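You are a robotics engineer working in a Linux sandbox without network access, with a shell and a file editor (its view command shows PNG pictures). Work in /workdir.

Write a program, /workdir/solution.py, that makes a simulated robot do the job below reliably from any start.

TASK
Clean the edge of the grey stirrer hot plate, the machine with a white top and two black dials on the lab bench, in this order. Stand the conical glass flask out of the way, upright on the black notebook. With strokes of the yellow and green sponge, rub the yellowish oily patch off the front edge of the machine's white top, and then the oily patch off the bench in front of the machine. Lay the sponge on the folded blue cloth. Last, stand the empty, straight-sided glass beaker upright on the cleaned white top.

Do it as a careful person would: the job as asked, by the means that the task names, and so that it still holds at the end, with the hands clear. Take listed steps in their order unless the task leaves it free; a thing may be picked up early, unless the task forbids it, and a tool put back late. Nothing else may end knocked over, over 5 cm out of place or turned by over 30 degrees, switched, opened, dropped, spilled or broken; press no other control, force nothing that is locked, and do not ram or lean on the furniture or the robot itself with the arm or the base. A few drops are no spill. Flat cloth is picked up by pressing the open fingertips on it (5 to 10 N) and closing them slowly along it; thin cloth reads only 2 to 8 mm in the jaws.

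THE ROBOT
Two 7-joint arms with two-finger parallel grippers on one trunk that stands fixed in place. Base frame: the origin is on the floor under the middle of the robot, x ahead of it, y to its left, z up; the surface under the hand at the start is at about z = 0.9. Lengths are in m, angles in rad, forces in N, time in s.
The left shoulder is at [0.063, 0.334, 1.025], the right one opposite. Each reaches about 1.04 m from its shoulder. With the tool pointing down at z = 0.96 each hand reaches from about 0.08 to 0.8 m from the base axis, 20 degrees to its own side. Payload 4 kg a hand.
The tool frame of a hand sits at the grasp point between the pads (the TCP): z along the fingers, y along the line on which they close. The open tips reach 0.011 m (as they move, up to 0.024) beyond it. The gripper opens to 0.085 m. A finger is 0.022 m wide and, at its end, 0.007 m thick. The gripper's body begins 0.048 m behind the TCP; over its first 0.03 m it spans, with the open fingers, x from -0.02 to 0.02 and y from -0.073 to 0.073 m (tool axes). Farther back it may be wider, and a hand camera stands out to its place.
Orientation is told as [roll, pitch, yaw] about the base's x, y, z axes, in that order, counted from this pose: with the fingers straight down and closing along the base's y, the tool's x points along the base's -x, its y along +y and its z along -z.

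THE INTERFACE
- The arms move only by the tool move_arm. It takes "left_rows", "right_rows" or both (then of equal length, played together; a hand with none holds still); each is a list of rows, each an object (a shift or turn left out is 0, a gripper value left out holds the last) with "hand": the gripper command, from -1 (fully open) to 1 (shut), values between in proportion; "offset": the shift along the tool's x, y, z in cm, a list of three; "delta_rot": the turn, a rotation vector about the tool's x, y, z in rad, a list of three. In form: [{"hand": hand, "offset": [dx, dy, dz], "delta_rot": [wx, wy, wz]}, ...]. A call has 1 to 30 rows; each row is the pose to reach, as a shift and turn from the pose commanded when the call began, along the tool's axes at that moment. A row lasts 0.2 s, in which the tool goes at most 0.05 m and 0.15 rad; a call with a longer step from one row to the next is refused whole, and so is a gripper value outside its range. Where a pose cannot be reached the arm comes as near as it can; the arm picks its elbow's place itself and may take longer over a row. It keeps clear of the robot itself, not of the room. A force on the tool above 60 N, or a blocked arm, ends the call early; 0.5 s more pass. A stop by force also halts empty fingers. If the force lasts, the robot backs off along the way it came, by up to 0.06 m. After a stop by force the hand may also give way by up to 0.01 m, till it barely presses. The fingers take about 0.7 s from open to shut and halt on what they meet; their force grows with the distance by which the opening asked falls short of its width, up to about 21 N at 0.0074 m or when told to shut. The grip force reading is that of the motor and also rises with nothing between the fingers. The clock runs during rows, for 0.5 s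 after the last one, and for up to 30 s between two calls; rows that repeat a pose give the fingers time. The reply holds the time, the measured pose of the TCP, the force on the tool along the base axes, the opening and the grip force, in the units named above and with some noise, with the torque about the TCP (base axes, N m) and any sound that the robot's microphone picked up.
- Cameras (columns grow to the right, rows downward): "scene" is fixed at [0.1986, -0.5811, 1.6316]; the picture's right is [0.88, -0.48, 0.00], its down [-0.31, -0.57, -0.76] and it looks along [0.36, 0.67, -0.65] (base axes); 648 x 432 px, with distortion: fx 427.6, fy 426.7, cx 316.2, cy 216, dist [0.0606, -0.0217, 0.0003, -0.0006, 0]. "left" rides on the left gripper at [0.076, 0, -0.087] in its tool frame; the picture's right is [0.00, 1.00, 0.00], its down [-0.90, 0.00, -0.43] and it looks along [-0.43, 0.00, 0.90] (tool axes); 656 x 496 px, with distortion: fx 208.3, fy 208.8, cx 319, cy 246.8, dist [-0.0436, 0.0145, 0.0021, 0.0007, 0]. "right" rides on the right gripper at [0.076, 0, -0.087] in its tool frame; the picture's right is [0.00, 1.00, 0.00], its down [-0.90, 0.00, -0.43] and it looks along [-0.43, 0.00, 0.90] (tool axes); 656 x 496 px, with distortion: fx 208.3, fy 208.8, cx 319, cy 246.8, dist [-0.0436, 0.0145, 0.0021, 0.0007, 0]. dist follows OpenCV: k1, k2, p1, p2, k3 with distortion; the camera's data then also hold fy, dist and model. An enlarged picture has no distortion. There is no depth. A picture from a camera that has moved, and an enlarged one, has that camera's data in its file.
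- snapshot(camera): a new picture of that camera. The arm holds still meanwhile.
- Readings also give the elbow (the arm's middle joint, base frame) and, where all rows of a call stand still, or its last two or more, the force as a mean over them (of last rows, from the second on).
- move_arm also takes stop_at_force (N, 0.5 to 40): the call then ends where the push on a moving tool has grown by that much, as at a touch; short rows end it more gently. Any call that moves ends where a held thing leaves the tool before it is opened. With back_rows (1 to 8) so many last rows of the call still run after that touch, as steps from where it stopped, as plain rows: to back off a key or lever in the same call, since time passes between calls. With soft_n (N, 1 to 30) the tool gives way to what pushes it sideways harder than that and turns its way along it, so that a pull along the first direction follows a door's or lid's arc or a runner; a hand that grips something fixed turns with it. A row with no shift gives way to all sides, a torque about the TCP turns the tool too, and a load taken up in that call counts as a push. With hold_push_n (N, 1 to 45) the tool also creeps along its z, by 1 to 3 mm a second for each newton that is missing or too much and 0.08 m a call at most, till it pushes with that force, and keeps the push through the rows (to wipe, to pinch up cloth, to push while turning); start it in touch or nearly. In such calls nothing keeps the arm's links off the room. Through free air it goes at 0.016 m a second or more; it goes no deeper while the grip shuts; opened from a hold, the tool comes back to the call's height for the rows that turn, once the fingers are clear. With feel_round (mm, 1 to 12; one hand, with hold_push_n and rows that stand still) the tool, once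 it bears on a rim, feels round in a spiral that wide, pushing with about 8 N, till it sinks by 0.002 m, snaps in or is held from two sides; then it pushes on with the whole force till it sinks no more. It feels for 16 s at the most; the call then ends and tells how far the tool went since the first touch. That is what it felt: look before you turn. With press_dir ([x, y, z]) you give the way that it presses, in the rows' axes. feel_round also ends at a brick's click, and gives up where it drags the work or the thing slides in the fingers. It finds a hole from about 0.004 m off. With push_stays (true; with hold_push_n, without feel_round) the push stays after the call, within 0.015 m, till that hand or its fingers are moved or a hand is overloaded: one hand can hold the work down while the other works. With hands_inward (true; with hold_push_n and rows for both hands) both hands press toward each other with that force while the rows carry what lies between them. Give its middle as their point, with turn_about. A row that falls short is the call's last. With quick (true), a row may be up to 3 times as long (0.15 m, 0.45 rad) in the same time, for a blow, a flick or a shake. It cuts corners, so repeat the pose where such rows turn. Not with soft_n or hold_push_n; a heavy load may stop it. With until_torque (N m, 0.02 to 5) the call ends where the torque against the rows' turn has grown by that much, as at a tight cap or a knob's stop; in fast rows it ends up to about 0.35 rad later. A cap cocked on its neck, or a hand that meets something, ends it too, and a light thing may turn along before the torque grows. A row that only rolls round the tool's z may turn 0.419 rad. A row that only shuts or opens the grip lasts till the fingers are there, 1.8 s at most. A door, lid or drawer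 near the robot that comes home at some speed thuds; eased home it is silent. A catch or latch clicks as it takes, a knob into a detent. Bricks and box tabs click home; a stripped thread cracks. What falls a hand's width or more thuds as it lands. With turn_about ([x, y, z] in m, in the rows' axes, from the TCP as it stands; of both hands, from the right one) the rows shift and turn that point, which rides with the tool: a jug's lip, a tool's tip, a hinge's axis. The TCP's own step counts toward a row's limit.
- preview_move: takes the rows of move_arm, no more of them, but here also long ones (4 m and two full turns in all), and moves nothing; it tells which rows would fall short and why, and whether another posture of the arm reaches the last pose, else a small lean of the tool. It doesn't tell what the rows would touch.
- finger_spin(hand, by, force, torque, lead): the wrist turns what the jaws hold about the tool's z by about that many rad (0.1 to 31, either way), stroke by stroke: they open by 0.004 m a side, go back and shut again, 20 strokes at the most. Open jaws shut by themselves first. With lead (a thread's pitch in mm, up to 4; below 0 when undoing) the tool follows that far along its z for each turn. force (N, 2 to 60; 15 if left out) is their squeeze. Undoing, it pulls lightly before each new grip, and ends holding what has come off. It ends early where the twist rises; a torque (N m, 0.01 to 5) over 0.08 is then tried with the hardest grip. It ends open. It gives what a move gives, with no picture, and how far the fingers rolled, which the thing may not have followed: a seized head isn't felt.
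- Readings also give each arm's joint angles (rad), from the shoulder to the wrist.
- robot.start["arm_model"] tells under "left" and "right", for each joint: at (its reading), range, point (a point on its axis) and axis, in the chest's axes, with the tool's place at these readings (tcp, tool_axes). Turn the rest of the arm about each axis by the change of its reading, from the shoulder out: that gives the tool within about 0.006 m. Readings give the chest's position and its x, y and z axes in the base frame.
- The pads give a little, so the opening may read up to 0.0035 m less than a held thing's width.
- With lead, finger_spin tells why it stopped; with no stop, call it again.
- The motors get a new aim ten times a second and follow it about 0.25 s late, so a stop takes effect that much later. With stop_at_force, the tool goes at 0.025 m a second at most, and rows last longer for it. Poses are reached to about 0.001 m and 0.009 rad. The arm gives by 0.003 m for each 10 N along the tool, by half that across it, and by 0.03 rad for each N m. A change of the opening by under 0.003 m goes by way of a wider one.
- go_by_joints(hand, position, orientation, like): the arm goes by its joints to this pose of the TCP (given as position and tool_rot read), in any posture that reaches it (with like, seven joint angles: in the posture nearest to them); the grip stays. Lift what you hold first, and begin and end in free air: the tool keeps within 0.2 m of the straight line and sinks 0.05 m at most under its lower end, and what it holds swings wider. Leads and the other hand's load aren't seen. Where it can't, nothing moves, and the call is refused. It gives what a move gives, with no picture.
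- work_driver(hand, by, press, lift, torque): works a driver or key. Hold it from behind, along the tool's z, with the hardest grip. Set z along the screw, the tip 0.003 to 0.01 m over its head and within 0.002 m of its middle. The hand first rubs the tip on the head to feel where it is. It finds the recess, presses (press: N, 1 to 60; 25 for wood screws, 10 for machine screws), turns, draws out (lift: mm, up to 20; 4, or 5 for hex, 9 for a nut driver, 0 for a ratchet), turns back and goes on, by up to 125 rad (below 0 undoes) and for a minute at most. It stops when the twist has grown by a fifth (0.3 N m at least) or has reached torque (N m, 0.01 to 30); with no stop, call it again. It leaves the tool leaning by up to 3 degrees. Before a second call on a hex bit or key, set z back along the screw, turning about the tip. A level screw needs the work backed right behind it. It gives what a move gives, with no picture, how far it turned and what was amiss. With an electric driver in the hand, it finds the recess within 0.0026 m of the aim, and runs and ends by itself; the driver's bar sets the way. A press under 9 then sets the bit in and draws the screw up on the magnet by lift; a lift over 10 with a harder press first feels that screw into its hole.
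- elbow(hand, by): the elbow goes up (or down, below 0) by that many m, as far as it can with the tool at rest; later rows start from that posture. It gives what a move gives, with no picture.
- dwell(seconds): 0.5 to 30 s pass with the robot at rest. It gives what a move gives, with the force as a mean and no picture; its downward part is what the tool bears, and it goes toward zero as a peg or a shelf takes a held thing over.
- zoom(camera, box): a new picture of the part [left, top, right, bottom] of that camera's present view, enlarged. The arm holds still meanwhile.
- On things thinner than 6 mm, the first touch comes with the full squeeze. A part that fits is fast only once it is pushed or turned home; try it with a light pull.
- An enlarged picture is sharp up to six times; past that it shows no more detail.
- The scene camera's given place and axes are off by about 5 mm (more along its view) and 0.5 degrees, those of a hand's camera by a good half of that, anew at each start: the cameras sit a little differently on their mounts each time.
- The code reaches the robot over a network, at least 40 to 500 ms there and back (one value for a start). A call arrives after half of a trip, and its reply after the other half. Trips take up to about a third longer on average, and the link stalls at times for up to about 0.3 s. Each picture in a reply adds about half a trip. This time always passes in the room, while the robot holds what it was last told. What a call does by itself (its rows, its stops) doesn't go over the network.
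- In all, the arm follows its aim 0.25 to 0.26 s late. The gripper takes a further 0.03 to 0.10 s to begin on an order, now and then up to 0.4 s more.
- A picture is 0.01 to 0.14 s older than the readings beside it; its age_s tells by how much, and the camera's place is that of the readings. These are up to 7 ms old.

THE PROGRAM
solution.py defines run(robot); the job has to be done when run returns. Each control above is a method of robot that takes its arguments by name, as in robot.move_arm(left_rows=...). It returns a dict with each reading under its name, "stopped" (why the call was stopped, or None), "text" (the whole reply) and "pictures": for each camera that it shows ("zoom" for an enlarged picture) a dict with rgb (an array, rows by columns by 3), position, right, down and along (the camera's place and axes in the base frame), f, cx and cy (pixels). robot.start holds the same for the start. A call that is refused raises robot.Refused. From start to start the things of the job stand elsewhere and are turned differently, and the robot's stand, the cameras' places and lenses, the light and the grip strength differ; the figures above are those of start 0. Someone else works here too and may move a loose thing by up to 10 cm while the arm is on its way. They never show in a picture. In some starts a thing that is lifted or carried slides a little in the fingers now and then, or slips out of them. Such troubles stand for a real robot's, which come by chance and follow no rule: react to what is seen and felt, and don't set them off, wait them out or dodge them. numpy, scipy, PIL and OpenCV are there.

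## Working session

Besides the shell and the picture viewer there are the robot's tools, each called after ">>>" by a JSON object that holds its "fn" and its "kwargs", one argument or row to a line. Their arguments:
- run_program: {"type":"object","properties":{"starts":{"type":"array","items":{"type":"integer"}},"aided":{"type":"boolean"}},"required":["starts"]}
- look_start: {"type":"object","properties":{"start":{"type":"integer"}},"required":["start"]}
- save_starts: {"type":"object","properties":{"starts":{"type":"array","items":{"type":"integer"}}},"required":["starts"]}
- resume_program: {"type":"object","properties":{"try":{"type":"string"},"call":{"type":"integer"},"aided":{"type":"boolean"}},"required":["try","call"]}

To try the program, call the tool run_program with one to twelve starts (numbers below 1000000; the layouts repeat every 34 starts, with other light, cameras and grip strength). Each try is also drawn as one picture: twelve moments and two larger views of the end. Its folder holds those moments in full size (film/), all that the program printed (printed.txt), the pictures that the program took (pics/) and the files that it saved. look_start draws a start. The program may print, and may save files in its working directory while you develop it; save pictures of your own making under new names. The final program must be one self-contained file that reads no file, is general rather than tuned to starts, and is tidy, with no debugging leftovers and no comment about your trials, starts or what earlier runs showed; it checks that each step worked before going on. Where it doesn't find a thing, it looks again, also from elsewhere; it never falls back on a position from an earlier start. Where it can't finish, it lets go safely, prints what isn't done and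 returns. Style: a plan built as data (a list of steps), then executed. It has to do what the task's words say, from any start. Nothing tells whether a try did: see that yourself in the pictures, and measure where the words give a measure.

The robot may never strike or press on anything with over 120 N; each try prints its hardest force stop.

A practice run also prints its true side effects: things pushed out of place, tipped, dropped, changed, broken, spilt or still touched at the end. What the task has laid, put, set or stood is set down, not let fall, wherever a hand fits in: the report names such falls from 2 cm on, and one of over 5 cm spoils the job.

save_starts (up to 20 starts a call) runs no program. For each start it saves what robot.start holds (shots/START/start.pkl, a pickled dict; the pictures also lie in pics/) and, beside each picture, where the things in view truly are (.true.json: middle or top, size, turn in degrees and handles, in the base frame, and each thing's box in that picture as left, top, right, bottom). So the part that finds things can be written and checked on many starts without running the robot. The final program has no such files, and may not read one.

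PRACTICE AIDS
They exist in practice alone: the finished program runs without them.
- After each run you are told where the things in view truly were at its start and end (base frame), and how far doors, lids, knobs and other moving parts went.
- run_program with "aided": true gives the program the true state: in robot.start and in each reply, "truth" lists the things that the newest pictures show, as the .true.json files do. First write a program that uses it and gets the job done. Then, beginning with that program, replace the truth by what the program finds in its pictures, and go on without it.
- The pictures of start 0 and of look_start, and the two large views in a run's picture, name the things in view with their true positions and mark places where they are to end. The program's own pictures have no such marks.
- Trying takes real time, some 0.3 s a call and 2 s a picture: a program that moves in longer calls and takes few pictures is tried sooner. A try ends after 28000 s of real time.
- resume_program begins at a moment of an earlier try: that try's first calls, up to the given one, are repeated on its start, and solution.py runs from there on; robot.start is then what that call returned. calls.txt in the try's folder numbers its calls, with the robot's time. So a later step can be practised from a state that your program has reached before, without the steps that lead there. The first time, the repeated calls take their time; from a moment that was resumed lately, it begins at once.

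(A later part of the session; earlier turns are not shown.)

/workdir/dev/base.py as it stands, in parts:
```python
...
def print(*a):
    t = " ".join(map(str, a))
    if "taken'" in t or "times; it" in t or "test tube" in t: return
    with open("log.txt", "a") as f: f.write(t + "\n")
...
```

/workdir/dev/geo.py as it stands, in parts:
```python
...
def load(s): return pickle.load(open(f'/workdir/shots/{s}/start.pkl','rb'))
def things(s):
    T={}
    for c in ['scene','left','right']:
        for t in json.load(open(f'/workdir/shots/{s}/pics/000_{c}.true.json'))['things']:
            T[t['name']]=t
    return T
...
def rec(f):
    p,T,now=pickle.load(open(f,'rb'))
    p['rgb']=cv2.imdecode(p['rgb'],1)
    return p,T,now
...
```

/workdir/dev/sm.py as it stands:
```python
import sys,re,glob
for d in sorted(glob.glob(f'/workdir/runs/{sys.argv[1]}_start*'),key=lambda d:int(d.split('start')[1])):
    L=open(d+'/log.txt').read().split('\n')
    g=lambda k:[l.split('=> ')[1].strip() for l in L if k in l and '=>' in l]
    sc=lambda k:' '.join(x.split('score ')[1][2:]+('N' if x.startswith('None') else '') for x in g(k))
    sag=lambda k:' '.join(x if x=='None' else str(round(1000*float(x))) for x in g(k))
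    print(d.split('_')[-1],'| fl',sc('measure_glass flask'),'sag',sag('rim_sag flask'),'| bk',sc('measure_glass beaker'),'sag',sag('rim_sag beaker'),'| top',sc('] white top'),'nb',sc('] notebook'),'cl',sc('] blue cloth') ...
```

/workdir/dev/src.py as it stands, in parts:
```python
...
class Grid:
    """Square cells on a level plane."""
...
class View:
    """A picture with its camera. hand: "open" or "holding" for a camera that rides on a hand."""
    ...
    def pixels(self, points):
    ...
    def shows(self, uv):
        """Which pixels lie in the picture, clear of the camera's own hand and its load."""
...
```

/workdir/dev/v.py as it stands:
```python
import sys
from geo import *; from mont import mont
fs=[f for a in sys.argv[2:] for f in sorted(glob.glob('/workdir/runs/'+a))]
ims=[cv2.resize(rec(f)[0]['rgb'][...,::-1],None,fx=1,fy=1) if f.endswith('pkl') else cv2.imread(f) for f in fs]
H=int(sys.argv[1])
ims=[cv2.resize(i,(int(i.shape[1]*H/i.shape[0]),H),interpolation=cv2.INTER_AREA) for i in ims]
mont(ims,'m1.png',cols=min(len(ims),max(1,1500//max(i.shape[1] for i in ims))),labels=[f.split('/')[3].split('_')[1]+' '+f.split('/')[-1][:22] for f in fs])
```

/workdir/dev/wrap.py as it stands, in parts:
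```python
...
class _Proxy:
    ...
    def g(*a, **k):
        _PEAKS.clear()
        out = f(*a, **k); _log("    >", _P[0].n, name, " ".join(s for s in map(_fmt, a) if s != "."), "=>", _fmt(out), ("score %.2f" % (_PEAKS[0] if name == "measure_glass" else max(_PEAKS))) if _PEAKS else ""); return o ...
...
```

>>> {"fn": "run_program", "kwargs": {
  "starts": [11,15,18,19,20,21,22,23],
  "aided": true
}}

```text
start 11: the program ran to its end; ended at 307 s after 200 calls; force stops 0; side effects: none; picture: runs/014_start11/film.png
truly, at the start (base frame, m): conical flask middle [0.645, 0.164, 1.072], turned 9.0 degrees; notebook middle [0.495, -0.21, 0.906], turned -168.0 degrees; sponge middle [0.577, -0.019, 0.916]; folded cleaning cloth middle [0.776, -0.06, 0.91], turned -7.0 degrees; lab beaker middle [0.39, 0.346, 0.947], turned 90.0 degrees; plate top [0.678, 0.17, 1.0], turned -90.0 degrees; stirrer plate heat dial middle [0.521, 0.215, 0.95], turned to 270.0 degrees (shut 270.0, open 0.0); stirrer plate stir dial middle [0.521, 0.125, 0.95], turned to 0.0 degrees (shut 0.0, open 180.0); stirring rod middle [0.368, -0.25, 0.903], turned -87.0 degrees; lab balance side door middle [0.618, 0.339, 1.091], slid to 0.0 (shut 0.0, open 0.108); lab balance tare button middle [0.473, 0.378, 0.951], slid to -0.0 (shut 0.0, open 0.002); stirrer plate middle [0.662, 0.17, 0.95], turned -90.0 degrees; measuring cylinder middle [0.718, -0.22, 1.025], turned -90.0 degrees
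truly, at the end (base frame, m): conical flask middle [0.49, -0.209, 0.985], turned -21.0 degrees; notebook middle [0.495, -0.21, 0.906], turned -168.0 degrees; sponge middle [0.776, -0.058, 0.936]; folded cleaning cloth middle [0.776, -0.06, 0.91], turned -7.0 degrees; lab beaker middle [0.677, 0.169, 1.047], turned 33.0 degrees; plate top [0.678, 0.17, 1.0], turned -90.0 degrees; lab balance tare button middle [0.473, 0.378, 0.951], slid to -0.0 (shut 0.0, open 0.002); lab balance side door middle [0.618, 0.339, 1.091], slid to 0.0 (shut 0.0, open 0.108); stirring rod middle [0.368, -0.25, 0.903], turned -87.0 degrees; stirrer plate heat dial middle [0.521, 0.215, 0.95], turned to 270.0 degrees (shut 270.0, open 0.0); balance pan middle [0.618, 0.44, 0.993], turned 90.0 degrees; lab balance middle [0.593, 0.44, 1.055], turned -90.0 degrees; stirrer plate stir dial middle [0.521, 0.125, 0.95], turned to 0.0 degrees (shut 0.0, open 180.0)
truly, parts that move: stirrer plate heat dial turns from 270 (shut) to 0 (open) degrees: 270 at the start, 270 to 270 on the way, 270 at the end; stirrer plate stir dial turns from 0 (shut) to 180 (open) degrees: 0 at the start, 0 to 0 on the way, 0 at the end; lab balance side door slides from 0 (shut) to 108 (open) mm: 0 at the start, 0 to 0 on the way, 0 at the end; lab balance tare button slides from 0 (shut) to 2 (open) mm: -0 at the start, -0 to -0 on the way, -0 at the end; right lab bench gas tap turns from 0 (shut) to 88 (open) degrees: 0 at the start, 0 to 0 on the way, 0 at the end; top lab bench drawer slides from 0 (shut) to 525 (open) mm: 0 at the start, 0 to 0 on the way, 0 at the end; second lab bench drawer slides from 0 (shut) to 525 (open) mm: 0 at the start, 0 to 0 on the way, 0 at the end; socket switch turns from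 -7 (shut) to 7 (open) degrees: -7 at the start, -7 to -7 on the way, -7 at the end
All steps are done.

start 15: the program ran to its end; ended at 309 s after 174 calls; force stops 0; side effects: none; picture: runs/014_start15/film.png
truly, at the start (base frame, m): conical flask middle [0.608, 0.12, 1.072], turned 90.0 degrees; notebook middle [0.47, -0.26, 0.906], turned 90.0 degrees; sponge middle [0.485, -0.088, 0.916]; folded cleaning cloth middle [0.69, -0.11, 0.91], turned 90.0 degrees; lab beaker middle [0.34, 0.296, 0.947], turned 90.0 degrees; plate top [0.628, 0.12, 1.0], turned -90.0 degrees; lab balance side door middle [0.568, 0.289, 1.091], slid to 0.0 (shut 0.0, open 0.108); stirrer plate heat dial middle [0.471, 0.165, 0.95], turned to 270.0 degrees (shut 270.0, open 0.0); lab balance tare button middle [0.423, 0.328, 0.951], slid to -0.0 (shut 0.0, open 0.002); stirrer plate stir dial middle [0.471, 0.075, 0.95], turned to 0.0 degrees (shut 0.0, open 180.0); stirring rod middle [0.318, -0.3, 0.903], turned -87.0 degrees; balance pan middle [0.568, 0.39, 0.993], turned 90.0 degrees; lab balance middle [0.543, 0.39, 1.055], turned -90.0 degrees; stirrer plate middle [0.613, 0.12, 0.95], turned -90.0 degrees; measuring cylinder middle [0.668, -0.27, 1.025], turned -90.0 degrees
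truly, at the end (base frame, m): conical flask middle [0.476, -0.25, 0.985], turned 61.0 degrees; notebook middle [0.47, -0.26, 0.906], turned 90.0 degrees; sponge middle [0.672, -0.103, 0.936]; folded cleaning cloth middle [0.689, -0.11, 0.91], turned 90.0 degrees; lab beaker middle [0.627, 0.12, 1.047], turned 108.0 degrees; plate top [0.628, 0.12, 1.0], turned -90.0 degrees; lab balance side door middle [0.568, 0.289, 1.091], slid to 0.0 (shut 0.0, open 0.108); lab balance tare button middle [0.423, 0.328, 0.951], slid to -0.0 (shut 0.0, open 0.002); balance pan middle [0.568, 0.39, 0.993], turned 90.0 degrees; stirring rod middle [0.318, -0.3, 0.903], turned -87.0 degrees; lab balance middle [0.543, 0.39, 1.055], turned -90.0 degrees; stirrer plate heat dial middle [0.471, 0.165, 0.95], turned to 270.0 degrees (shut 270.0, open 0.0); measuring cylinder middle [0.668, -0.27, 1.025], turned -90.0 degrees; stirrer plate stir dial middle [0.471, 0.075, 0.95], turned to 0.0 degrees (shut 0.0, open 180.0)
truly, parts that move: lab balance side door slides from 0 (shut) to 108 (open) mm: 0 at the start, 0 to 0 on the way, 0 at the end; stirrer plate heat dial turns from 270 (shut) to 0 (open) degrees: 270 at the start, 270 to 270 on the way, 270 at the end; lab balance tare button slides from 0 (shut) to 2 (open) mm: -0 at the start, -0 to -0 on the way, -0 at the end; stirrer plate stir dial turns from 0 (shut) to 180 (open) degrees: 0 at the start, 0 to 0 on the way, 0 at the end; right lab bench gas tap turns from 0 (shut) to 88 (open) degrees: 0 at the start, 0 to 0 on the way, 0 at the end; top lab bench drawer slides from 0 (shut) to 525 (open) mm: 0 at the start, 0 to 0 on the way, 0 at the end; second lab bench drawer slides from 0 (shut) to 525 (open) mm: 0 at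 the start, 0 to 0 on the way, 0 at the end; socket switch turns from -7 (shut) to 7 (open) degrees: -7 at the start, -7 to -7 on the way, -7 at the end
All steps are done.

start 18: the program ran to its end; ended at 472 s after 227 calls; force stops 0; side effects: none; picture: runs/014_start18/film.png
truly, at the start (base frame, m): conical flask middle [0.566, 0.116, 1.072], turned -170.0 degrees; notebook middle [0.406, -0.246, 0.906], turned 2.0 degrees; sponge middle [0.346, -0.018, 0.916]; folded cleaning cloth middle [0.64, -0.11, 0.91], turned 90.0 degrees; lab beaker middle [0.323, 0.222, 0.947], turned -59.0 degrees; plate top [0.578, 0.12, 1.0], turned -90.0 degrees; lab balance side door middle [0.518, 0.289, 1.091], slid to 0.0 (shut 0.0, open 0.108); stirrer plate heat dial middle [0.421, 0.165, 0.95], turned to 270.0 degrees (shut 270.0, open 0.0); stirrer plate stir dial middle [0.421, 0.075, 0.95], turned to 0.0 degrees (shut 0.0, open 180.0); lab balance tare button middle [0.373, 0.328, 0.951], slid to -0.0 (shut 0.0, open 0.002); stirrer plate middle [0.563, 0.12, 0.95], turned -90.0 degrees; balance pan middle [0.518, 0.39, 0.993], turned 90.0 degrees; stirring rod middle [0.268, -0.3, 0.903], turned -87.0 degrees; measuring cylinder middle [0.618, -0.27, 1.025], turned -90.0 degrees; lab balance middle [0.493, 0.39, 1.055], turned -90.0 degrees
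truly, at the end (base frame, m): conical flask middle [0.406, -0.247, 0.985], turned 162.0 degrees; notebook middle [0.406, -0.246, 0.906], turned 2.0 degrees; sponge middle [0.626, -0.111, 0.936]; folded cleaning cloth middle [0.64, -0.11, 0.91], turned 90.0 degrees; lab beaker middle [0.58, 0.118, 1.047], turned -57.0 degrees; plate top [0.578, 0.12, 1.0], turned -90.0 degrees; lab balance side door middle [0.518, 0.289, 1.091], slid to 0.0 (shut 0.0, open 0.108); lab balance tare button middle [0.373, 0.328, 0.951], slid to -0.0 (shut 0.0, open 0.002); balance pan middle [0.518, 0.39, 0.993], turned 90.0 degrees; lab balance middle [0.493, 0.39, 1.055], turned -90.0 degrees; stirrer plate heat dial middle [0.421, 0.165, 0.95], turned to 270.0 degrees (shut 270.0, open 0.0); measuring cylinder middle [0.618, -0.27, 1.025], turned -90.0 degrees; stirring rod middle [0.268, -0.3, 0.903], turned -87.0 degrees; stirrer plate stir dial middle [0.421, 0.075, 0.95], turned to 0.0 degrees (shut 0.0, open 180.0)
truly, parts that move: lab balance side door slides from 0 (shut) to 108 (open) mm: 0 at the start, 0 to 0 on the way, 0 at the end; stirrer plate heat dial turns from 270 (shut) to 0 (open) degrees: 270 at the start, 270 to 270 on the way, 270 at the end; stirrer plate stir dial turns from 0 (shut) to 180 (open) degrees: 0 at the start, 0 to 0 on the way, 0 at the end; lab balance tare button slides from 0 (shut) to 2 (open) mm: -0 at the start, -0 to -0 on the way, -0 at the end; right lab bench gas tap turns from 0 (shut) to 88 (open) degrees: 0 at the start, 0 to 0 on the way, 0 at the end; top lab bench drawer slides from 0 (shut) to 525 (open) mm: 0 at the start, 0 to 0 on the way, 0 at the end; second lab bench drawer slides from 0 (shut) to 525 (open) mm: 0 at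 the start, 0 to 0 on the way, 0 at the end; socket switch turns from -7 (shut) to 7 (open) degrees: -7 at the start, -7 to -7 on the way, -7 at the end
All steps are done.

start 19: the program ran to its end; ended at 337 s after 196 calls; force stops 0; side effects: none; picture: runs/014_start19/film.png
truly, at the start (base frame, m): conical flask middle [0.596, 0.109, 1.072], turned -94.0 degrees; notebook middle [0.485, -0.261, 0.906], turned 173.0 degrees; sponge middle [0.375, -0.028, 0.916]; folded cleaning cloth middle [0.76, -0.113, 0.91], turned 103.0 degrees; lab beaker middle [0.338, 0.219, 0.947], turned 1.0 degrees; lab balance side door middle [0.568, 0.289, 1.091], slid to 0.0 (shut 0.0, open 0.108); stirrer plate heat dial middle [0.471, 0.165, 0.95], turned to 270.0 degrees (shut 270.0, open 0.0); stirrer plate stir dial middle [0.471, 0.075, 0.95], turned to 0.0 degrees (shut 0.0, open 180.0); lab balance tare button middle [0.423, 0.328, 0.951], slid to -0.0 (shut 0.0, open 0.002); stirring rod middle [0.318, -0.3, 0.903], turned -87.0 degrees; balance pan middle [0.568, 0.39, 0.993], turned 90.0 degrees; stirrer plate middle [0.613, 0.12, 0.95], turned -90.0 degrees; lab balance middle [0.543, 0.39, 1.055], turned -90.0 degrees; measuring cylinder middle [0.668, -0.27, 1.025], turned -90.0 degrees
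truly, at the end (base frame, m): conical flask middle [0.485, -0.262, 0.985], turned -123.0 degrees; notebook middle [0.485, -0.261, 0.906], turned 173.0 degrees; sponge middle [0.752, -0.112, 0.936]; folded cleaning cloth middle [0.76, -0.113, 0.91], turned 103.0 degrees; lab beaker middle [0.63, 0.118, 1.047], turned 2.0 degrees; plate top [0.628, 0.12, 1.0], turned -90.0 degrees; lab balance side door middle [0.568, 0.289, 1.091], slid to 0.0 (shut 0.0, open 0.108); lab balance tare button middle [0.423, 0.328, 0.951], slid to -0.0 (shut 0.0, open 0.002); balance pan middle [0.568, 0.39, 0.993], turned 90.0 degrees; stirring rod middle [0.318, -0.3, 0.903], turned -87.0 degrees; lab balance middle [0.543, 0.39, 1.055], turned -90.0 degrees; stirrer plate heat dial middle [0.471, 0.165, 0.95], turned to 270.0 degrees (shut 270.0, open 0.0); measuring cylinder middle [0.668, -0.27, 1.025], turned -90.0 degrees; stirrer plate stir dial middle [0.471, 0.075, 0.95], turned to 0.0 degrees (shut 0.0, open 180.0)
truly, parts that move: lab balance side door slides from 0 (shut) to 108 (open) mm: 0 at the start, 0 to 0 on the way, 0 at the end; stirrer plate heat dial turns from 270 (shut) to 0 (open) degrees: 270 at the start, 270 to 270 on the way, 270 at the end; stirrer plate stir dial turns from 0 (shut) to 180 (open) degrees: 0 at the start, 0 to 0 on the way, 0 at the end; lab balance tare button slides from 0 (shut) to 2 (open) mm: -0 at the start, -0 to -0 on the way, -0 at the end; right lab bench gas tap turns from 0 (shut) to 88 (open) degrees: 0 at the start, 0 to 0 on the way, 0 at the end; socket switch turns from -7 (shut) to 7 (open) degrees: -7 at the start, -7 to -7 on the way, -7 at the end; second socket switch turns from -7 (shut) to 7 (open) degrees: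 7 at the start, 7 to 7 on the way, 7 at the end; top lab bench drawer slides from 0 (shut) to 525 (open) mm: 0 at the start, 0 to 0 on the way, 0 at the end
All steps are done.

start 20: the program ran to its end; ended at 552 s after 372 calls; force stops 0; side effects: none; picture: runs/014_start20/film.png
truly, at the start (base frame, m): conical flask middle [0.551, 0.156, 1.072], turned -171.0 degrees; notebook middle [0.42, -0.21, 0.906], turned 90.0 degrees; sponge middle [0.299, -0.014, 0.916]; folded cleaning cloth middle [0.666, -0.055, 0.91], turned 96.0 degrees; lab beaker middle [0.347, 0.26, 0.947], turned 157.0 degrees; plate top [0.578, 0.17, 1.0], turned -90.0 degrees; lab balance side door middle [0.518, 0.339, 1.091], slid to 0.0 (shut 0.0, open 0.108); stirrer plate heat dial middle [0.421, 0.215, 0.95], turned to 270.0 degrees (shut 270.0, open 0.0); stirrer plate stir dial middle [0.421, 0.125, 0.95], turned to 0.0 degrees (shut 0.0, open 180.0); lab balance tare button middle [0.373, 0.378, 0.951], slid to -0.0 (shut 0.0, open 0.002); stirrer plate middle [0.563, 0.17, 0.95], turned -90.0 degrees; measuring cylinder middle [0.618, -0.22, 1.025], turned -90.0 degrees; stirring rod middle [0.268, -0.25, 0.903], turned -87.0 degrees; balance pan middle [0.518, 0.44, 0.993], turned 90.0 degrees; lab balance middle [0.493, 0.44, 1.055], turned -90.0 degrees
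truly, at the end (base frame, m): conical flask middle [0.423, -0.206, 0.985], turned 164.0 degrees; notebook middle [0.42, -0.21, 0.906], turned 90.0 degrees; sponge middle [0.299, -0.014, 0.916]; folded cleaning cloth middle [0.666, -0.055, 0.91], turned 96.0 degrees; lab beaker middle [0.347, 0.26, 0.947], turned 157.0 degrees; plate top [0.578, 0.17, 1.0], turned -90.0 degrees; lab balance side door middle [0.518, 0.339, 1.091], slid to 0.0 (shut 0.0, open 0.108); lab balance tare button middle [0.373, 0.378, 0.951], slid to -0.0 (shut 0.0, open 0.002); balance pan middle [0.518, 0.44, 0.993], turned 90.0 degrees; stirrer plate heat dial middle [0.421, 0.215, 0.95], turned to 270.0 degrees (shut 270.0, open 0.0); lab balance middle [0.493, 0.44, 1.055], turned -90.0 degrees; measuring cylinder middle [0.618, -0.22, 1.025], turned -90.0 degrees; stirring rod middle [0.268, -0.25, 0.903], turned -87.0 degrees; stirrer plate stir dial middle [0.421, 0.125, 0.95], turned to 0.0 degrees (shut 0.0, open 180.0); test tube rack middle [0.428, -0.44, 0.937], turned -90.0 degrees; stirrer plate middle [0.563, 0.17, 0.95], turned -90.0 degrees
truly, parts that move: lab balance side door slides from 0 (shut) to 108 (open) mm: 0 at the start, 0 to 0 on the way, 0 at the end; stirrer plate heat dial turns from 270 (shut) to 0 (open) degrees: 270 at the start, 270 to 270 on the way, 270 at the end; stirrer plate stir dial turns from 0 (shut) to 180 (open) degrees: 0 at the start, 0 to 0 on the way, 0 at the end; lab balance tare button slides from 0 (shut) to 2 (open) mm: -0 at the start, -0 to -0 on the way, -0 at the end; right lab bench gas tap turns from 0 (shut) to 88 (open) degrees: 0 at the start, 0 to 0 on the way, 0 at the end
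Could not take the sponge: the hand did not get in line with the sponge.
Could not take the sponge: the hand did not get in line with the sponge.
Could not take the sponge: the hand did not get in line with the sponge.
Could not take the sponge: the hand did not get in line with the sponge.
Could not take the sponge: the hand did not get in line with the sponge.
Not done: take the sponge; rub the oil off the white top; rub the oil off the bench; lay the sponge on the cloth; see that the flask and the sponge stay put; stand the beaker on the white top; see that all stays put with the hands clear.

start 21: the program ran to its end; ended at 391 s after 182 calls; force stops 0; side effects: none; picture: runs/014_start21/film.png
truly, at the start (base frame, m): conical flask middle [0.595, 0.157, 1.072], turned 85.0 degrees; notebook middle [0.47, -0.21, 0.906], turned 90.0 degrees; sponge middle [0.401, -0.039, 0.916]; folded cleaning cloth middle [0.69, -0.06, 0.91], turned 90.0 degrees; lab beaker middle [0.34, 0.346, 0.947], turned 90.0 degrees; plate top [0.628, 0.17, 1.0], turned -90.0 degrees; lab balance side door middle [0.568, 0.339, 1.091], slid to 0.0 (shut 0.0, open 0.108); lab balance tare button middle [0.423, 0.378, 0.951], slid to -0.0 (shut 0.0, open 0.002); stirrer plate heat dial middle [0.471, 0.215, 0.95], turned to 270.0 degrees (shut 270.0, open 0.0); stirrer plate stir dial middle [0.471, 0.125, 0.95], turned to 0.0 degrees (shut 0.0, open 180.0); balance pan middle [0.568, 0.44, 0.993], turned 90.0 degrees; stirring rod middle [0.318, -0.25, 0.903], turned -87.0 degrees; lab balance middle [0.543, 0.44, 1.055], turned -90.0 degrees; stirrer plate middle [0.613, 0.17, 0.95], turned -90.0 degrees; measuring cylinder middle [0.668, -0.22,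 1.025], turned -90.0 degrees; test tube rack middle [0.478, -0.44, 0.937], turned -90.0 degrees
truly, at the end (base frame, m): conical flask middle [0.474, -0.209, 0.985], turned 59.0 degrees; notebook middle [0.47, -0.21, 0.906], turned 90.0 degrees; sponge middle [0.688, -0.059, 0.936]; folded cleaning cloth middle [0.69, -0.06, 0.91], turned 90.0 degrees; lab beaker middle [0.633, 0.163, 1.047], turned 110.0 degrees; plate top [0.628, 0.17, 1.0], turned -90.0 degrees; lab balance side door middle [0.568, 0.339, 1.091], slid to 0.0 (shut 0.0, open 0.108); lab balance tare button middle [0.423, 0.378, 0.951], slid to -0.0 (shut 0.0, open 0.002); stirrer plate heat dial middle [0.471, 0.215, 0.95], turned to 270.0 degrees (shut 270.0, open 0.0); stirring rod middle [0.318, -0.25, 0.903], turned -87.0 degrees; balance pan middle [0.568, 0.44, 0.993], turned 90.0 degrees; lab balance middle [0.543, 0.44, 1.055], turned -90.0 degrees; stirrer plate stir dial middle [0.471, 0.125, 0.95], turned to 0.0 degrees (shut 0.0, open 180.0); measuring cylinder middle [0.668, -0.22, 1.025], turned -90.0 degrees; test tube rack middle [0.478, -0.44, 0.937], turned -90.0 degrees
truly, parts that move: lab balance side door slides from 0 (shut) to 108 (open) mm: 0 at the start, 0 to 0 on the way, 0 at the end; lab balance tare button slides from 0 (shut) to 2 (open) mm: -0 at the start, -0 to -0 on the way, -0 at the end; stirrer plate heat dial turns from 270 (shut) to 0 (open) degrees: 270 at the start, 270 to 270 on the way, 270 at the end; stirrer plate stir dial turns from 0 (shut) to 180 (open) degrees: 0 at the start, 0 to 0 on the way, 0 at the end; right lab bench gas tap turns from 0 (shut) to 88 (open) degrees: 0 at the start, 0 to 0 on the way, 0 at the end; top lab bench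 drawer slides from 0 (shut) to 525 (open) mm: 0 at the start, 0 to 0 on the way, 0 at the end; second lab bench drawer slides from 0 (shut) to 525 (open) mm: 0 at the start, 0 to 0 on the way, 0 at the end; socket switch turns from -7 (shut) to 7 (open) degrees: -7 at the start, -7 to -7 on the way, -7 at the end
All steps are done.

start 22: the program ran to its end; ended at 423 s after 200 calls; force stops 0; side effects: none; picture: runs/014_start22/film.png
truly, at the start (base frame, m): conical flask middle [0.658, 0.12, 1.072], turned 90.0 degrees; notebook middle [0.497, -0.215, 0.906], turned -176.0 degrees; sponge middle [0.638, -0.069, 0.916]; folded cleaning cloth middle [0.812, -0.117, 0.91], turned -126.0 degrees; lab beaker middle [0.39, 0.296, 0.947], turned 90.0 degrees; plate top [0.678, 0.12, 1.0], turned -90.0 degrees; stirrer plate heat dial middle [0.521, 0.165, 0.95], turned to 270.0 degrees (shut 270.0, open 0.0); lab balance side door middle [0.618, 0.289, 1.091], slid to 0.0 (shut 0.0, open 0.108); stirring rod middle [0.368, -0.3, 0.903], turned -87.0 degrees; stirrer plate stir dial middle [0.521, 0.075, 0.95], turned to 0.0 degrees (shut 0.0, open 180.0); lab balance tare button middle [0.473, 0.328, 0.951], slid to -0.0 (shut 0.0, open 0.002); stirrer plate middle [0.663, 0.12, 0.95], turned -90.0 degrees; balance pan middle [0.618, 0.39, 0.993], turned 90.0 degrees; measuring cylinder middle [0.718, -0.27, 1.025], turned -90.0 degrees; lab balance middle [0.593, 0.39, 1.055], turned -90.0 degrees
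truly, at the end (base frame, m): conical flask middle [0.49, -0.213, 0.985], turned 67.0 degrees; notebook middle [0.497, -0.215, 0.906], turned -176.0 degrees; sponge middle [0.825, -0.122, 0.936]; folded cleaning cloth middle [0.813, -0.116, 0.91], turned -126.0 degrees; lab beaker middle [0.679, 0.119, 1.047], turned 112.0 degrees; plate top [0.678, 0.12, 1.0], turned -90.0 degrees; lab balance tare button middle [0.473, 0.328, 0.951], slid to -0.0 (shut 0.0, open 0.002); lab balance side door middle [0.618, 0.289, 1.091], slid to 0.0 (shut 0.0, open 0.108); stirring rod middle [0.368, -0.3, 0.903], turned -87.0 degrees; balance pan middle [0.618, 0.39, 0.993], turned 90.0 degrees; stirrer plate heat dial middle [0.521, 0.165, 0.95], turned to 270.0 degrees (shut 270.0, open 0.0); lab balance middle [0.593, 0.39, 1.055], turned -90.0 degrees
truly, parts that move: stirrer plate heat dial turns from 270 (shut) to 0 (open) degrees: 270 at the start, 270 to 270 on the way, 270 at the end; lab balance side door slides from 0 (shut) to 108 (open) mm: 0 at the start, 0 to 0 on the way, 0 at the end; stirrer plate stir dial turns from 0 (shut) to 180 (open) degrees: 0 at the start, 0 to 0 on the way, 0 at the end; lab balance tare button slides from 0 (shut) to 2 (open) mm: -0 at the start, -0 to -0 on the way, -0 at the end; right lab bench gas tap turns from 0 (shut) to 88 (open) degrees: 0 at the start, 0 to 0 on the way, 0 at the end; top lab bench drawer slides from 0 (shut) to 525 (open) mm: 0 at the start, 0 to 0 on the way, 0 at the end; second lab bench drawer slides from 0 (shut) to 525 (open) mm: 0 at the start, 0 to 0 on the way, 0 at the end; socket switch turns from -7 (shut) to 7 (open) degrees: -7 at the start, -7 to -7 on the way, -7 at the end
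All steps are done.

start 23: the program ran to its end; ended at 493 s after 298 calls; force stops 0; side effects: none; picture: runs/014_start23/film.png
truly, at the start (base frame, m): conical flask middle [0.673, 0.162, 1.072], turned 84.0 degrees; notebook middle [0.52, -0.21, 0.906], turned 90.0 degrees; sponge middle [0.455, 0.019, 0.916]; folded cleaning cloth middle [0.793, -0.057, 0.91], turned -113.0 degrees; lab beaker middle [0.458, 0.264, 0.947], turned -81.0 degrees; plate top [0.678, 0.17, 1.0], turned -90.0 degrees; stirring rod middle [0.368, -0.25, 0.903], turned -87.0 degrees; stirrer plate heat dial middle [0.521, 0.215, 0.95], turned to 270.0 degrees (shut 270.0, open 0.0); stirrer plate stir dial middle [0.521, 0.125, 0.95], turned to 0.0 degrees (shut 0.0, open 180.0); lab balance side door middle [0.618, 0.339, 1.091], slid to 0.0 (shut 0.0, open 0.108); lab balance tare button middle [0.473, 0.378, 0.951], slid to -0.0 (shut 0.0, open 0.002); measuring cylinder middle [0.718, -0.22, 1.025], turned -90.0 degrees; balance pan middle [0.618, 0.44, 0.993], turned 90.0 degrees
truly, at the end (base frame, m): conical flask middle [0.522, -0.202, 0.985], turned 61.0 degrees; notebook middle [0.52, -0.21, 0.906], turned 90.0 degrees; sponge middle [0.456, 0.02, 0.916]; folded cleaning cloth middle [0.793, -0.057, 0.91], turned -113.0 degrees; lab beaker middle [0.458, 0.264, 0.947], turned -81.0 degrees; plate top [0.678, 0.17, 1.0], turned -90.0 degrees; lab balance tare button middle [0.473, 0.378, 0.951], slid to -0.0 (shut 0.0, open 0.002); lab balance side door middle [0.618, 0.339, 1.091], slid to 0.0 (shut 0.0, open 0.108); stirring rod middle [0.368, -0.25, 0.903], turned -87.0 degrees; stirrer plate heat dial middle [0.521, 0.215,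 0.95], turned to 270.0 degrees (shut 270.0, open 0.0); balance pan middle [0.618, 0.44, 0.993], turned 90.0 degrees; lab balance middle [0.593, 0.44, 1.055], turned -90.0 degrees; stirrer plate stir dial middle [0.521, 0.125, 0.95], turned to 0.0 degrees (shut 0.0, open 180.0)
truly, parts that move: stirrer plate heat dial turns from 270 (shut) to 0 (open) degrees: 270 at the start, 270 to 270 on the way, 270 at the end; stirrer plate stir dial turns from 0 (shut) to 180 (open) degrees: 0 at the start, 0 to 0 on the way, 0 at the end; lab balance side door slides from 0 (shut) to 108 (open) mm: 0 at the start, 0 to 0 on the way, 0 at the end; lab balance tare button slides from 0 (shut) to 2 (open) mm: -0 at the start, -0 to -0 on the way, -0 at the end; right lab bench gas tap turns from 0 (shut) to 88 (open) degrees: 0 at the start, 0 to 0 on the way, 0 at the end; top lab bench drawer slides from 0 (shut) to 525 (open) mm: 0 at the start, 0 to 0 on the way, 0 at the end; second lab bench drawer slides from 0 (shut) to 525 (open) mm: 0 at the start, 0 to 0 on the way, 0 at the end
Could not rub the oil off the white top: the sponge does not sit well in the fingers.
Could not rub the oil off the bench: the sponge does not sit well in the fingers.
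Could not rub the oil off the bench: the sponge was not found.
Could not rub the oil off the bench: the sponge was not found.
Could not rub the oil off the bench: the sponge was not found.
Could not rub the oil off the bench: the sponge was not found.
Not done: rub the oil off the bench; lay the sponge on the cloth; see that the flask and the sponge stay put; stand the beaker on the white top; see that all stays put with the hands clear.
```

```bash
cd /workdir; python3 dev/sm.py 014; grep -n "STEP take the sponge" -A26 runs/014_start20/log.txt | cut -c1-150 | head -32; echo; grep -nE "STEP|SETBACK|sits_well|find_oil" runs/014_start23/log.txt | cut -c1-150 | head -40
```

```text
start11 | fl 36N 24N 26N 36N 62N 24N 36N 62N 24N 78 85 64 62N 66 29N 66 sag -6 3 9 3 | bk 87 87 87 87 94 44N 50N 18N sag 3 3 3 0 0 | top 69 76 86 nb 71 25 72 69 85 83 cl 63 72 44 45 45 cyl 55 bal 51 | oil 0 0 2550 0 0 | room 0.0259
start15 | fl 74 81 60 62N 61 27N 37N 10N sag -9 3 0 3 | bk 84 83 83 86 94 67 sag 3 3 3 3 6 | top 67 76 85 nb 66 36 58 76 74 cl 61 75 48 43 41 cyl 53 bal 52 | oil 810 0 0 2649 0 0 | room 0.0255
start18 | fl 77 83 61 43N 65 28N 65 sag -3 3 3 3 | bk 77 76 76 87 95 88 sag 3 3 3 3 0 | top 78 77 90 nb 68 25 69 59 78 83 cl 65 75 48 47 44 cyl 59 bal 65 | oil 1295 0 0 2532 0 0 | room 0.0251
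start19 | fl 75 83 63 46N 67 26N 67 sag -6 9 12 6 | bk 75 74 74 84 94 61 sag 0 0 0 0 0 | top 60 76 79 nb 66 24 64 54 82 82 cl 56 73 46 45 42 cyl 42 bal 54 | oil 269 0 0 2350 0 0 | room 0.0254
start20 | fl 68 87 60 sag -9 0 3 0 | bk 75 sag  | top 73 nb 66 36 60 cl 64 cyl 36 bal 56 | oil  | room 0.1046
start21 | fl 72 86 59 87N 61 28N 61 sag -9 0 0 0 | bk 91 91 91 85 94 63 sag -6 -6 -6 -6 -6 | top 62 75 82 nb 70 35 59 87 87 cl 68 75 45 46 46 cyl 61 bal 53 | oil 331 0 0 2450 0 0 | room 0.0253
start22 | fl 56 86 86 63 66 27N 66 sag -6 6 12 6 | bk 44N 76 76 77 85 94 43N 48N 18N sag 0 3 3 6 3 | top 66 76 87 nb 67 23 69 60 85 85 cl 50 64 39 47 46 cyl 37 bal 45 | oil 816 0 0 2367 0 0 | room 0.0262
start23 | fl 38N 22N 41N 38N 41N 17N 38N 41N 17N 81 86 62 sag -3 9 9 9 | bk 32N 74 74 sag  | top 67 nb 69 41 59 cl 54 cyl 46 bal 52 | oil 1604 0 0 2369 | room 0.0251
49:STEP take the sponge
50-    > 35 find_sponge 0.9000 => None 
51-    > 35 find_sponge 0.9130 => None 
52-    > 35 find_sponge 0.9200 => None 
53-    > 35 find_sponge 1.0000 => None 
54-    > 37 find_sponge 0.9000 => None 
55-    > 37 find_sponge 0.9130 => None 
56-    > 37 find_sponge 0.9200 => None 
57-    > 37 find_sponge 1.0000 => None 
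58-  38 62.3 r locate 9 [0.377, -0.2222, 1.2803] [0.002, 0.653, -2.798] F [0.5, -0.6, -0.2] w 0.0852 0.1 el [-0.08, -0.38, 1.42] q [0.3, -0.4, 0.0, 1.
59-  39 64.7 r locate J [0.369, -0.1606, 1.2797] [0.002, 0.501, -2.966] F [0.5, 0.8, 0.1] w 0.0852 0.0 el [-0.0, -0.37, 1.44] q [0.5, -0.2, -0.1, 1.4,
60-  40 66.7 r locate J [0.3606, -0.0999, 1.2792] [0.0, 0.347, 3.14] F [0.2, 0.6, -0.3] w 0.0846 0.0 el [0.08, -0.32, 1.45] q [0.8, 0.0, -0.1, 1.1, 0.
61-    > 42 find_sponge 0.9000 => (0.2997 -0.0127 z0.900 yaw-8) 
62-    > choose sponge_grasp [[0.2524, -0.0059, 1.027, -0.1419, 0.45], [0.2997, -0.0127, 0.928, -0.1419, 0.45]] room 0.1070
63-  43 69.6 r take_sponge J [0.3059, -0.0524, 1.279] [0.0, 0.403, 3.072] F [-0.1, 0.8, 0.7] w 0.0854 0.1 el [0.07, -0.31, 1.44] q [1.1, 0.1, -0.0, 1.
64-  44 71.5 r take_sponge J [0.2521, -0.0054, 1.2798] [0.002, 0.445, 3.0] F [-0.6, -1.3, 0.3] w 0.0854 0.0 el [0.08, -0.27, 1.44] q [1.3, 0.1, -0.1, 
65-  45 74.7 r take_sponge 12 [0.2545, -0.0068, 1.0266] [-0.004, 0.452, 2.998] F [-0.1, 0.1, -0.1] w 0.0854 0.1 el [0.09, -0.27, 1.44] q [1.3, 0.2, -0
66-    > 46 find_sponge 0.9000 => None 
67-    > 46 find_sponge 0.9130 => None 
68-    > 46 find_sponge 0.9200 => None 
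69-    > 46 find_sponge 1.0000 => None 
70-    > 48 find_sponge 0.9000 => None 
71-    > 48 find_sponge 0.9130 => None 
72-    > 48 find_sponge 0.9200 => None 
73-    > 48 find_sponge 1.0000 => None 
74-  49 79.5 r locate 12 [0.2531, -0.0055, 1.2798] [0.003, 0.455, 3.002] F [0.7, 0.6, 0.1] w 0.0849 0.1 el [0.08, -0.28, 1.44] q [1.3, 0.1, -0.2, 1.1,
75-  50 81.3 r locate J [0.3071, -0.0538, 1.2801] [-0.002, 0.403, 3.07] F [-0.1, -0.6, -0.2] w 0.085 0.1 el [0.08, -0.31, 1.45] q [1.1, 0.1, -0.1, 1.1
--
161:STEP take the sponge
162-    > 109 find_sponge 0.9000 => (0.3000 -0.0131 z0.900 yaw-6) 
163-    > choose sponge_grasp [[0.2524, -0.0083, 1.027, -0.0997, 0.45], [0.3, -0.0131, 0.928, -0.0997, 0.45]] room 0.1081
164-  110 169.1 r take_sponge J [0.3062, -0.0543, 1.2799] [-0.003, 0.398, 3.091] F [0.6, 0.1, -1.2] w 0.0853 0.1 el [0.07, -0.32, 1.44] q [1.0, 0.0, -

1:STEP find the things on the bench
25:STEP stand the flask on the notebook
62:STEP take the sponge
82:    > 68 sponge_sits_well [0.4581, 0.0193, 0.9944, 0.5369, 0.449] => True 
83:STEP rub the oil off the white top
91:    > 72 sponge_sits_well [0.5047, 0.0526, 1.1115, 0.7126, 0.451] => False 
92:SETBACK
93:STEP free the left hand
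94:STEP free the right hand
107:STEP rub the oil off the white top
120:    > 90 sponge_sits_well [0.459, 0.0203, 0.9946, 0.5455, 0.445] => True 
128:    > 94 sponge_sits_well [0.5047, 0.0516, 1.1103, 0.7146, 0.459] => True 
129:    > 95 find_oil 1.0000 <18606 cells> => [<1604 cells>, <16989 cells>] 
169:    > 117 sponge_sits_well [0.5051, 0.0516, 1.1104, 0.7176, 0.449] => True 
170:    > 118 find_oil 1.0000 <18606 cells> => [<0 cells>, <16955 cells>] 
211:    > 140 sponge_sits_well [0.5049, 0.0517, 1.11, 0.7193, 0.448] => True 
212:    > 141 find_oil 1.0000 <18606 cells> => [<0 cells>, <16988 cells>] 
213:STEP rub the oil off the bench
221:    > 145 sponge_sits_well [0.3211, 0.0252, 1.0087, 0.9426, 0.45] => True 
222:    > 146 find_oil 0.9000 <28377 cells> => [<2369 cells>, <27431 cells>] 
276:    > 179 sponge_sits_well [0.3227, 0.0073, 1.0103, 0.9175, 0.449] => False 
277:SETBACK
278:STEP free the left hand
279:STEP free the right hand
292:STEP rub the oil off the bench
333:SETBACK
334:STEP free the left hand
335:STEP free the right hand
336:STEP rub the oil off the bench
377:SETBACK
378:STEP free the left hand
379:STEP free the right hand
380:STEP rub the oil off the bench
421:SETBACK
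422:STEP free the left hand
423:STEP free the right hand
424:STEP rub the oil off the bench
465:SETBACK
466:STEP free the left hand
467:STEP free the right hand
```

```bash
cd /workdir/dev; python3 v.py 370 '014_start20/x_046*' '014_start23/x_072*' '014_start23/x_094*' '014_start23/x_179*' '014_start23/x_192*' '014_start23/x_198*'; sed -n '270,276p;292,312p' ../runs/014_start23/log.txt | cut -c1-130; ls ../runs/014_start23 | grep -E "x_(18|19|20)"
```

```text
      * sponge [0.421, 0.139, 0.988] None None
  176 351.9 r look_for_oil 4 [0.4202, 0.1387, 1.0098] [-0.005, 0.445, -2.822] F [-0.1, -0.8, -1.2] w 0.033 9.0 el [0.14, -0.16, 1.
      * sponge [0.373, 0.074, 0.989] None None
  177 353.7 r look_for_oil J [0.3715, 0.0733, 1.0103] [-0.004, 0.448, -2.529] F [-0.1, -0.9, 0.5] w 0.033 9.3 el [0.13, -0.25, 1.4
      * sponge [0.324, 0.008, 0.989] None None
  178 356.5 r look_for_oil J [0.3227, 0.0073, 1.0103] [-0.002, 0.449, -2.225] F [-0.3, -0.8, -0.1] w 0.033 8.3 el [0.08, -0.32, 1.
    > 179 sponge_sits_well [0.3227, 0.0073, 1.0103, 0.9175, 0.449] => False 
STEP rub the oil off the bench
    > 188 find_sponge 0.9000 => None 
    > 188 find_sponge 0.9130 => None 
    > 188 find_sponge 0.9200 => None 
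    > 188 find_sponge 1.0000 => None 
    > 190 find_sponge 0.9000 => None 
    > 190 find_sponge 0.9130 => None 
    > 190 find_sponge 0.9200 => None 
    > 190 find_sponge 1.0000 => None 
  191 378.6 r locate 12 [0.4301, 0.0021, 1.2779] [-0.007, 0.45, -2.611] F [0.6, 0.3, 0.4] w 0.0847 0.0 el [0.11, -0.28, 1.44] q [0
  192 380.5 r locate J [0.3935, -0.0485, 1.2804] [0.0, 0.403, -2.872] F [-0.2, 0.0, -0.6] w 0.0847 0.0 el [0.09, -0.3, 1.44] q [0.
  193 382.2 r locate J [0.3594, -0.1001, 1.28] [0.0, 0.351, -3.142] F [-0.8, -0.1, -0.6] w 0.0847 0.1 el [0.07, -0.32, 1.44] q [0.
    > 195 find_sponge 0.9000 => None 
    > 195 find_sponge 0.9130 => None 
    > 195 find_sponge 0.9200 => (0.4563 0.0120 z0.920 yaw31) 
    > 195 find_sponge 1.0000 => None 
  196 384.7 r locate J [0.4202, -0.0601, 1.2799] [0.0, 0.398, -3.141] F [0.7, 0.8, 0.1] w 0.0847 0.0 el [0.11, -0.28, 1.44] q [0.9
  197 386.1 r locate J [0.4809, -0.0196, 1.2795] [0.004, 0.447, -3.138] F [0.7, 0.4, 0.1] w 0.0847 0.0 el [0.16, -0.22, 1.42] q [0
  198 387.3 r locate 2 [0.4798, -0.0201, 1.2701] [0.002, 0.452, -3.14] F [-0.2, -0.7, 0.2] w 0.0847 0.0 el [0.15, -0.23, 1.42] q [
    > 200 find_sponge 0.9000 => None 
    > 200 find_sponge 0.9130 => None 
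x_188_take_sponge_right.pkl
x_189_locate_left.pkl
x_190_locate_right.pkl
x_194_locate_left.pkl
x_195_locate_right.pkl
x_199_locate_left.pkl
x_200_locate_right.pkl
x_206_locate_left.pkl
x_207_locate_right.pkl
```

View /workdir/dev/m1.png

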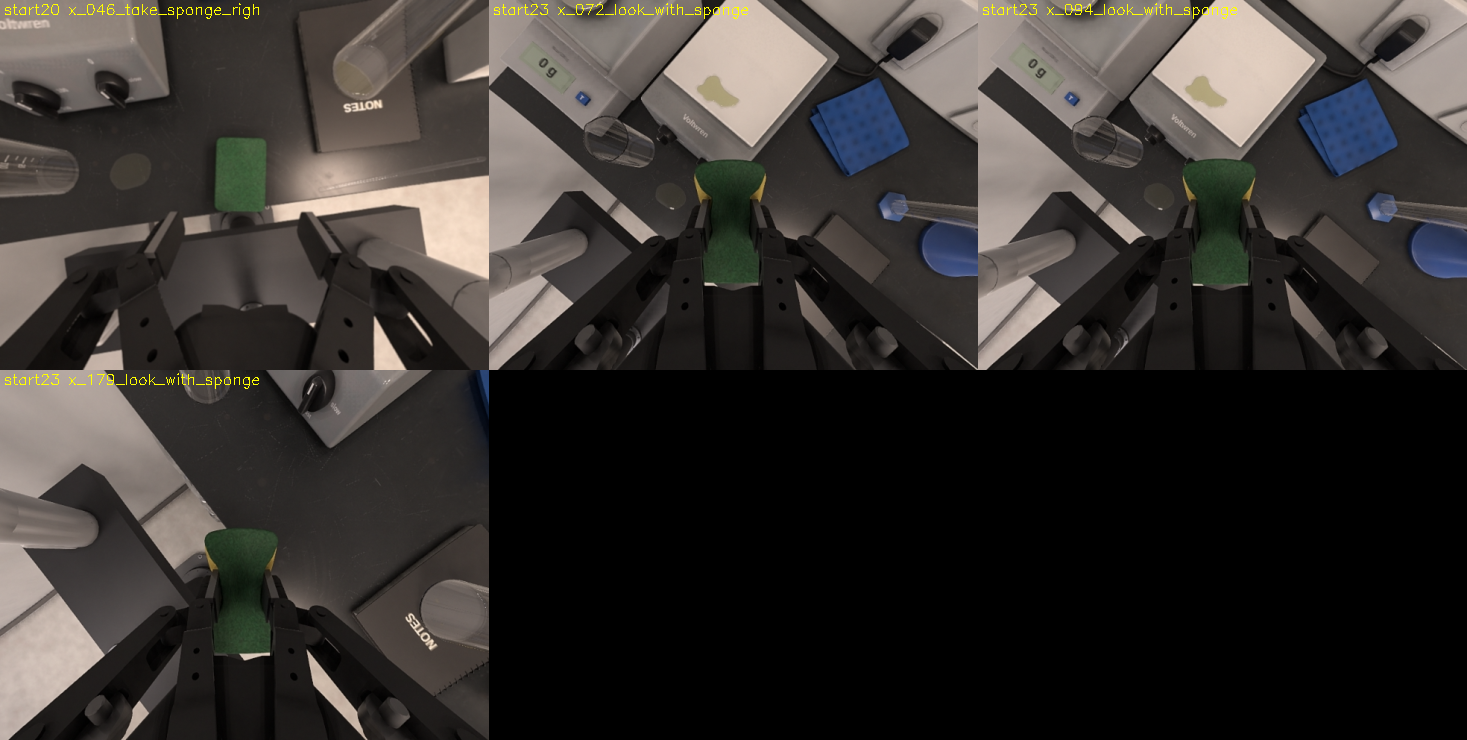

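>>> {"fn": "save_starts", "kwargs": {
  "starts": [34,35,36,37,38,39,40,41,42,43,44,45,46,47,48,49,50,51,52,53]
}}

```text
shots/34: start.pkl, pics/000_scene.true.json, pics/000_right.true.json, pics/000_left.true.json
shots/35: start.pkl, pics/000_scene.true.json, pics/000_right.true.json, pics/000_left.true.json
shots/36: start.pkl, pics/000_scene.true.json, pics/000_right.true.json, pics/000_left.true.json
shots/37: start.pkl, pics/000_scene.true.json, pics/000_right.true.json, pics/000_left.true.json
shots/38: start.pkl, pics/000_scene.true.json, pics/000_right.true.json, pics/000_left.true.json
shots/39: start.pkl, pics/000_scene.true.json, pics/000_right.true.json, pics/000_left.true.json
shots/40: start.pkl, pics/000_scene.true.json, pics/000_right.true.json, pics/000_left.true.json
shots/41: start.pkl, pics/000_scene.true.json, pics/000_right.true.json, pics/000_left.true.json
shots/42: start.pkl, pics/000_scene.true.json, pics/000_right.true.json, pics/000_left.true.json
shots/43: start.pkl, pics/000_scene.true.json, pics/000_right.true.json, pics/000_left.true.json
shots/44: start.pkl, pics/000_scene.true.json, pics/000_right.true.json, pics/000_left.true.json
shots/45: start.pkl, pics/000_scene.true.json, pics/000_right.true.json, pics/000_left.true.json
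shots/46: start.pkl, pics/000_scene.true.json, pics/000_right.true.json, pics/000_left.true.json
shots/47: start.pkl, pics/000_scene.true.json, pics/000_right.true.json, pics/000_left.true.json
shots/48: start.pkl, pics/000_scene.true.json, pics/000_right.true.json, pics/000_left.true.json
shots/49: start.pkl, pics/000_scene.true.json, pics/000_right.true.json, pics/000_left.true.json
shots/50: start.pkl, pics/000_scene.true.json, pics/000_right.true.json, pics/000_left.true.json
shots/51: start.pkl, pics/000_scene.true.json, pics/000_right.true.json, pics/000_left.true.json
shots/52: start.pkl, pics/000_scene.true.json, pics/000_right.true.json, pics/000_left.true.json
shots/53: start.pkl, pics/000_scene.true.json, pics/000_right.true.json, pics/000_left.true.json
```

```bash
cd /workdir; ls shots | tr '\n' ' '
```

```text
0 1 10 11 12 13 14 15 16 17 18 19 2 20 21 22 23 3 34 35 36 37 38 39 4 40 41 42 43 44 45 46 47 48 49 5 50 51 52 53 6 7 8 9 
```

```bash
cd /workdir/dev; cat > c1.py <<'E'
from geo import *; import src as S, os
np.set_printoptions(precision=2,suppress=True,linewidth=170)
def pics():
    for s in sorted(map(int,os.listdir('../shots'))):
        st=load(s);T=things(s)
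        for c in ('scene','left','right'): yield (s,c,'st'),st['pictures'][c],T
    for d in sorted(glob.glob('../runs/01[234]_start*')):
        for f in glob.glob(d+'/x_00[34]_survey*')+glob.glob(d+'/x_*take_sponge_right*')[:2]:
            p,T,now=rec(f); yield (d.split('start')[1],f.split('_')[-1][:-4],f.split('/')[-1][2:5]),p,T
def sample(p,c,pt,r):
    v=S.View(p,None if c=='scene' else 'open'); g=S.Grid(pt[:2],r,r/3)
    uv=v.pixels(np.dstack([g.xy,np.full(g.xy.shape[:2],pt[2])]))
    if not v.shows(uv).all(): return None
    return np.median(cv2.remap(p['rgb'],uv,None,1).reshape(-1,3),0).astype(float)
if __name__=='__main__':
  R={k:[] for k in ('cast','sponge','cloth','top','nb')}
  for key,p,T in pics():
    px=cv2.resize(p['rgb'],None,fx=.25,fy=.25,interpolation=cv2.INTER_AREA).reshape(-1,3).astype(float)
    ok=(px.min(1)>30)&(px.max(1)<245)
    cast=np.median(px[ok]/px[ok].mean(1,keepdims=True),0)
    R['cast'].append((*cast,np.median(px[:,1]),np.percentile(px[:,1],90),np.percentile(px[:,1],98),px.mean()))
    for k,name,dz,r in (('sponge','sponge',0.016,0.015),('cloth','folded cleaning cloth',0.01,0.04),('nb','notebook',0.007,0.05),('top','plate top',0,0.05)):
        if name not in T: continue
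        c=np.array(T[name].get('centre',T[name].get('top',[0,0,0])),float)+[0,0,dz]
        if k=='top' and not c.any(): print(T[name]); break
        a=sample(p,key[1],c,r)
        if a is None: continue
        t=np.log(a+15);u=np.log(a/cast+15)
        R[k].append((*a,t[1]-t[0],t[1]-t[2],u[1]-u[0],u[1]-u[2],a[1]/np.percentile(px[:,1],90)))
  for k,v in R.items(): print(k,len(v)); print(np.percentile(v,[0,2,10,50,90,98,100],axis=0).T)
E
python3 c1.py
```

```text
cast 226
[[  0.93   0.95   0.98   1.02   1.06   1.09   1.1 ]
 [  0.98   0.99   0.99   1.     1.01   1.02   1.02]
 [  0.9    0.92   0.94   0.98   1.02   1.05   1.07]
 [ 48.    52.5   60.    85.   127.   151.5  165.  ]
 [116.   136.5  162.   185.   215.   228.5  245.  ]
 [165.   183.5  197.5  221.   250.   255.   255.  ]
 [ 62.94  69.43  81.01 100.86 121.46 138.13 144.13]]
sponge 212
[[ 39.    44.    47.    59.    72.    76.    82.  ]
 [ 62.    68.22  74.1   93.   109.   118.56 126.  ]
 [ 41.    44.22  49.1   63.    74.    81.    87.  ]
 [  0.29   0.31   0.33   0.37   0.41   0.43   0.43]
 [  0.26   0.27   0.29   0.33   0.37   0.39   0.4 ]
 [  0.35   0.37   0.37   0.39   0.4    0.4    0.41]
 [  0.29   0.3    0.3    0.31   0.32   0.33   0.33]
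 [  0.36   0.39   0.42   0.49   0.59   0.69   0.76]]
cloth 157
[[ 33.    34.12  37.6   46.    56.    62.88  63.  ]
 [ 56.    58.    61.    76.    89.4   99.76 103.  ]
 [ 91.    96.24 102.6  129.   149.   168.   175.  ]
 [  0.27   0.33   0.34   0.39   0.43   0.45   0.46]
 [ -0.52  -0.52  -0.5   -0.45  -0.41  -0.39  -0.35]
 [  0.32   0.35   0.38   0.4    0.42   0.42   0.42]
 [ -0.5   -0.49  -0.49  -0.47  -0.46  -0.43  -0.42]
 [  0.31   0.33   0.34   0.39   0.45   0.56   0.71]]
top 0Traceback (most recent call last):
  File "/workdir/dev/c1.py", line 30, in <module>
    for k,v in R.items(): print(k,len(v)); print(np.percentile(v,[0,2,10,50,90,98,100],axis=0).T)
                                                 ~~~~~~~~~~~~~^^^^^^^^^^^^^^^^^^^^^^^^^^^^^^^^
    return _quantile_unchecked(
        a, q, axis, out, overwrite_input, method, keepdims, weights)
    return _ureduce(a,
                    func=_quantile_ureduce_func,
    ...<5 lines>...
                    overwrite_input=overwrite_input,
                    method=method)
    r = func(a, **kwargs)
    result = _quantile(arr,
                       quantiles=q,
    ...<2 lines>...
                       out=out,
                       weights=wgt)
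    slices_having_nans = np.isnan(arr[-1, ...])
                                  ~~~^^^^^^^^^
IndexError: index -1 is out of bounds for axis 0 with size 0
```

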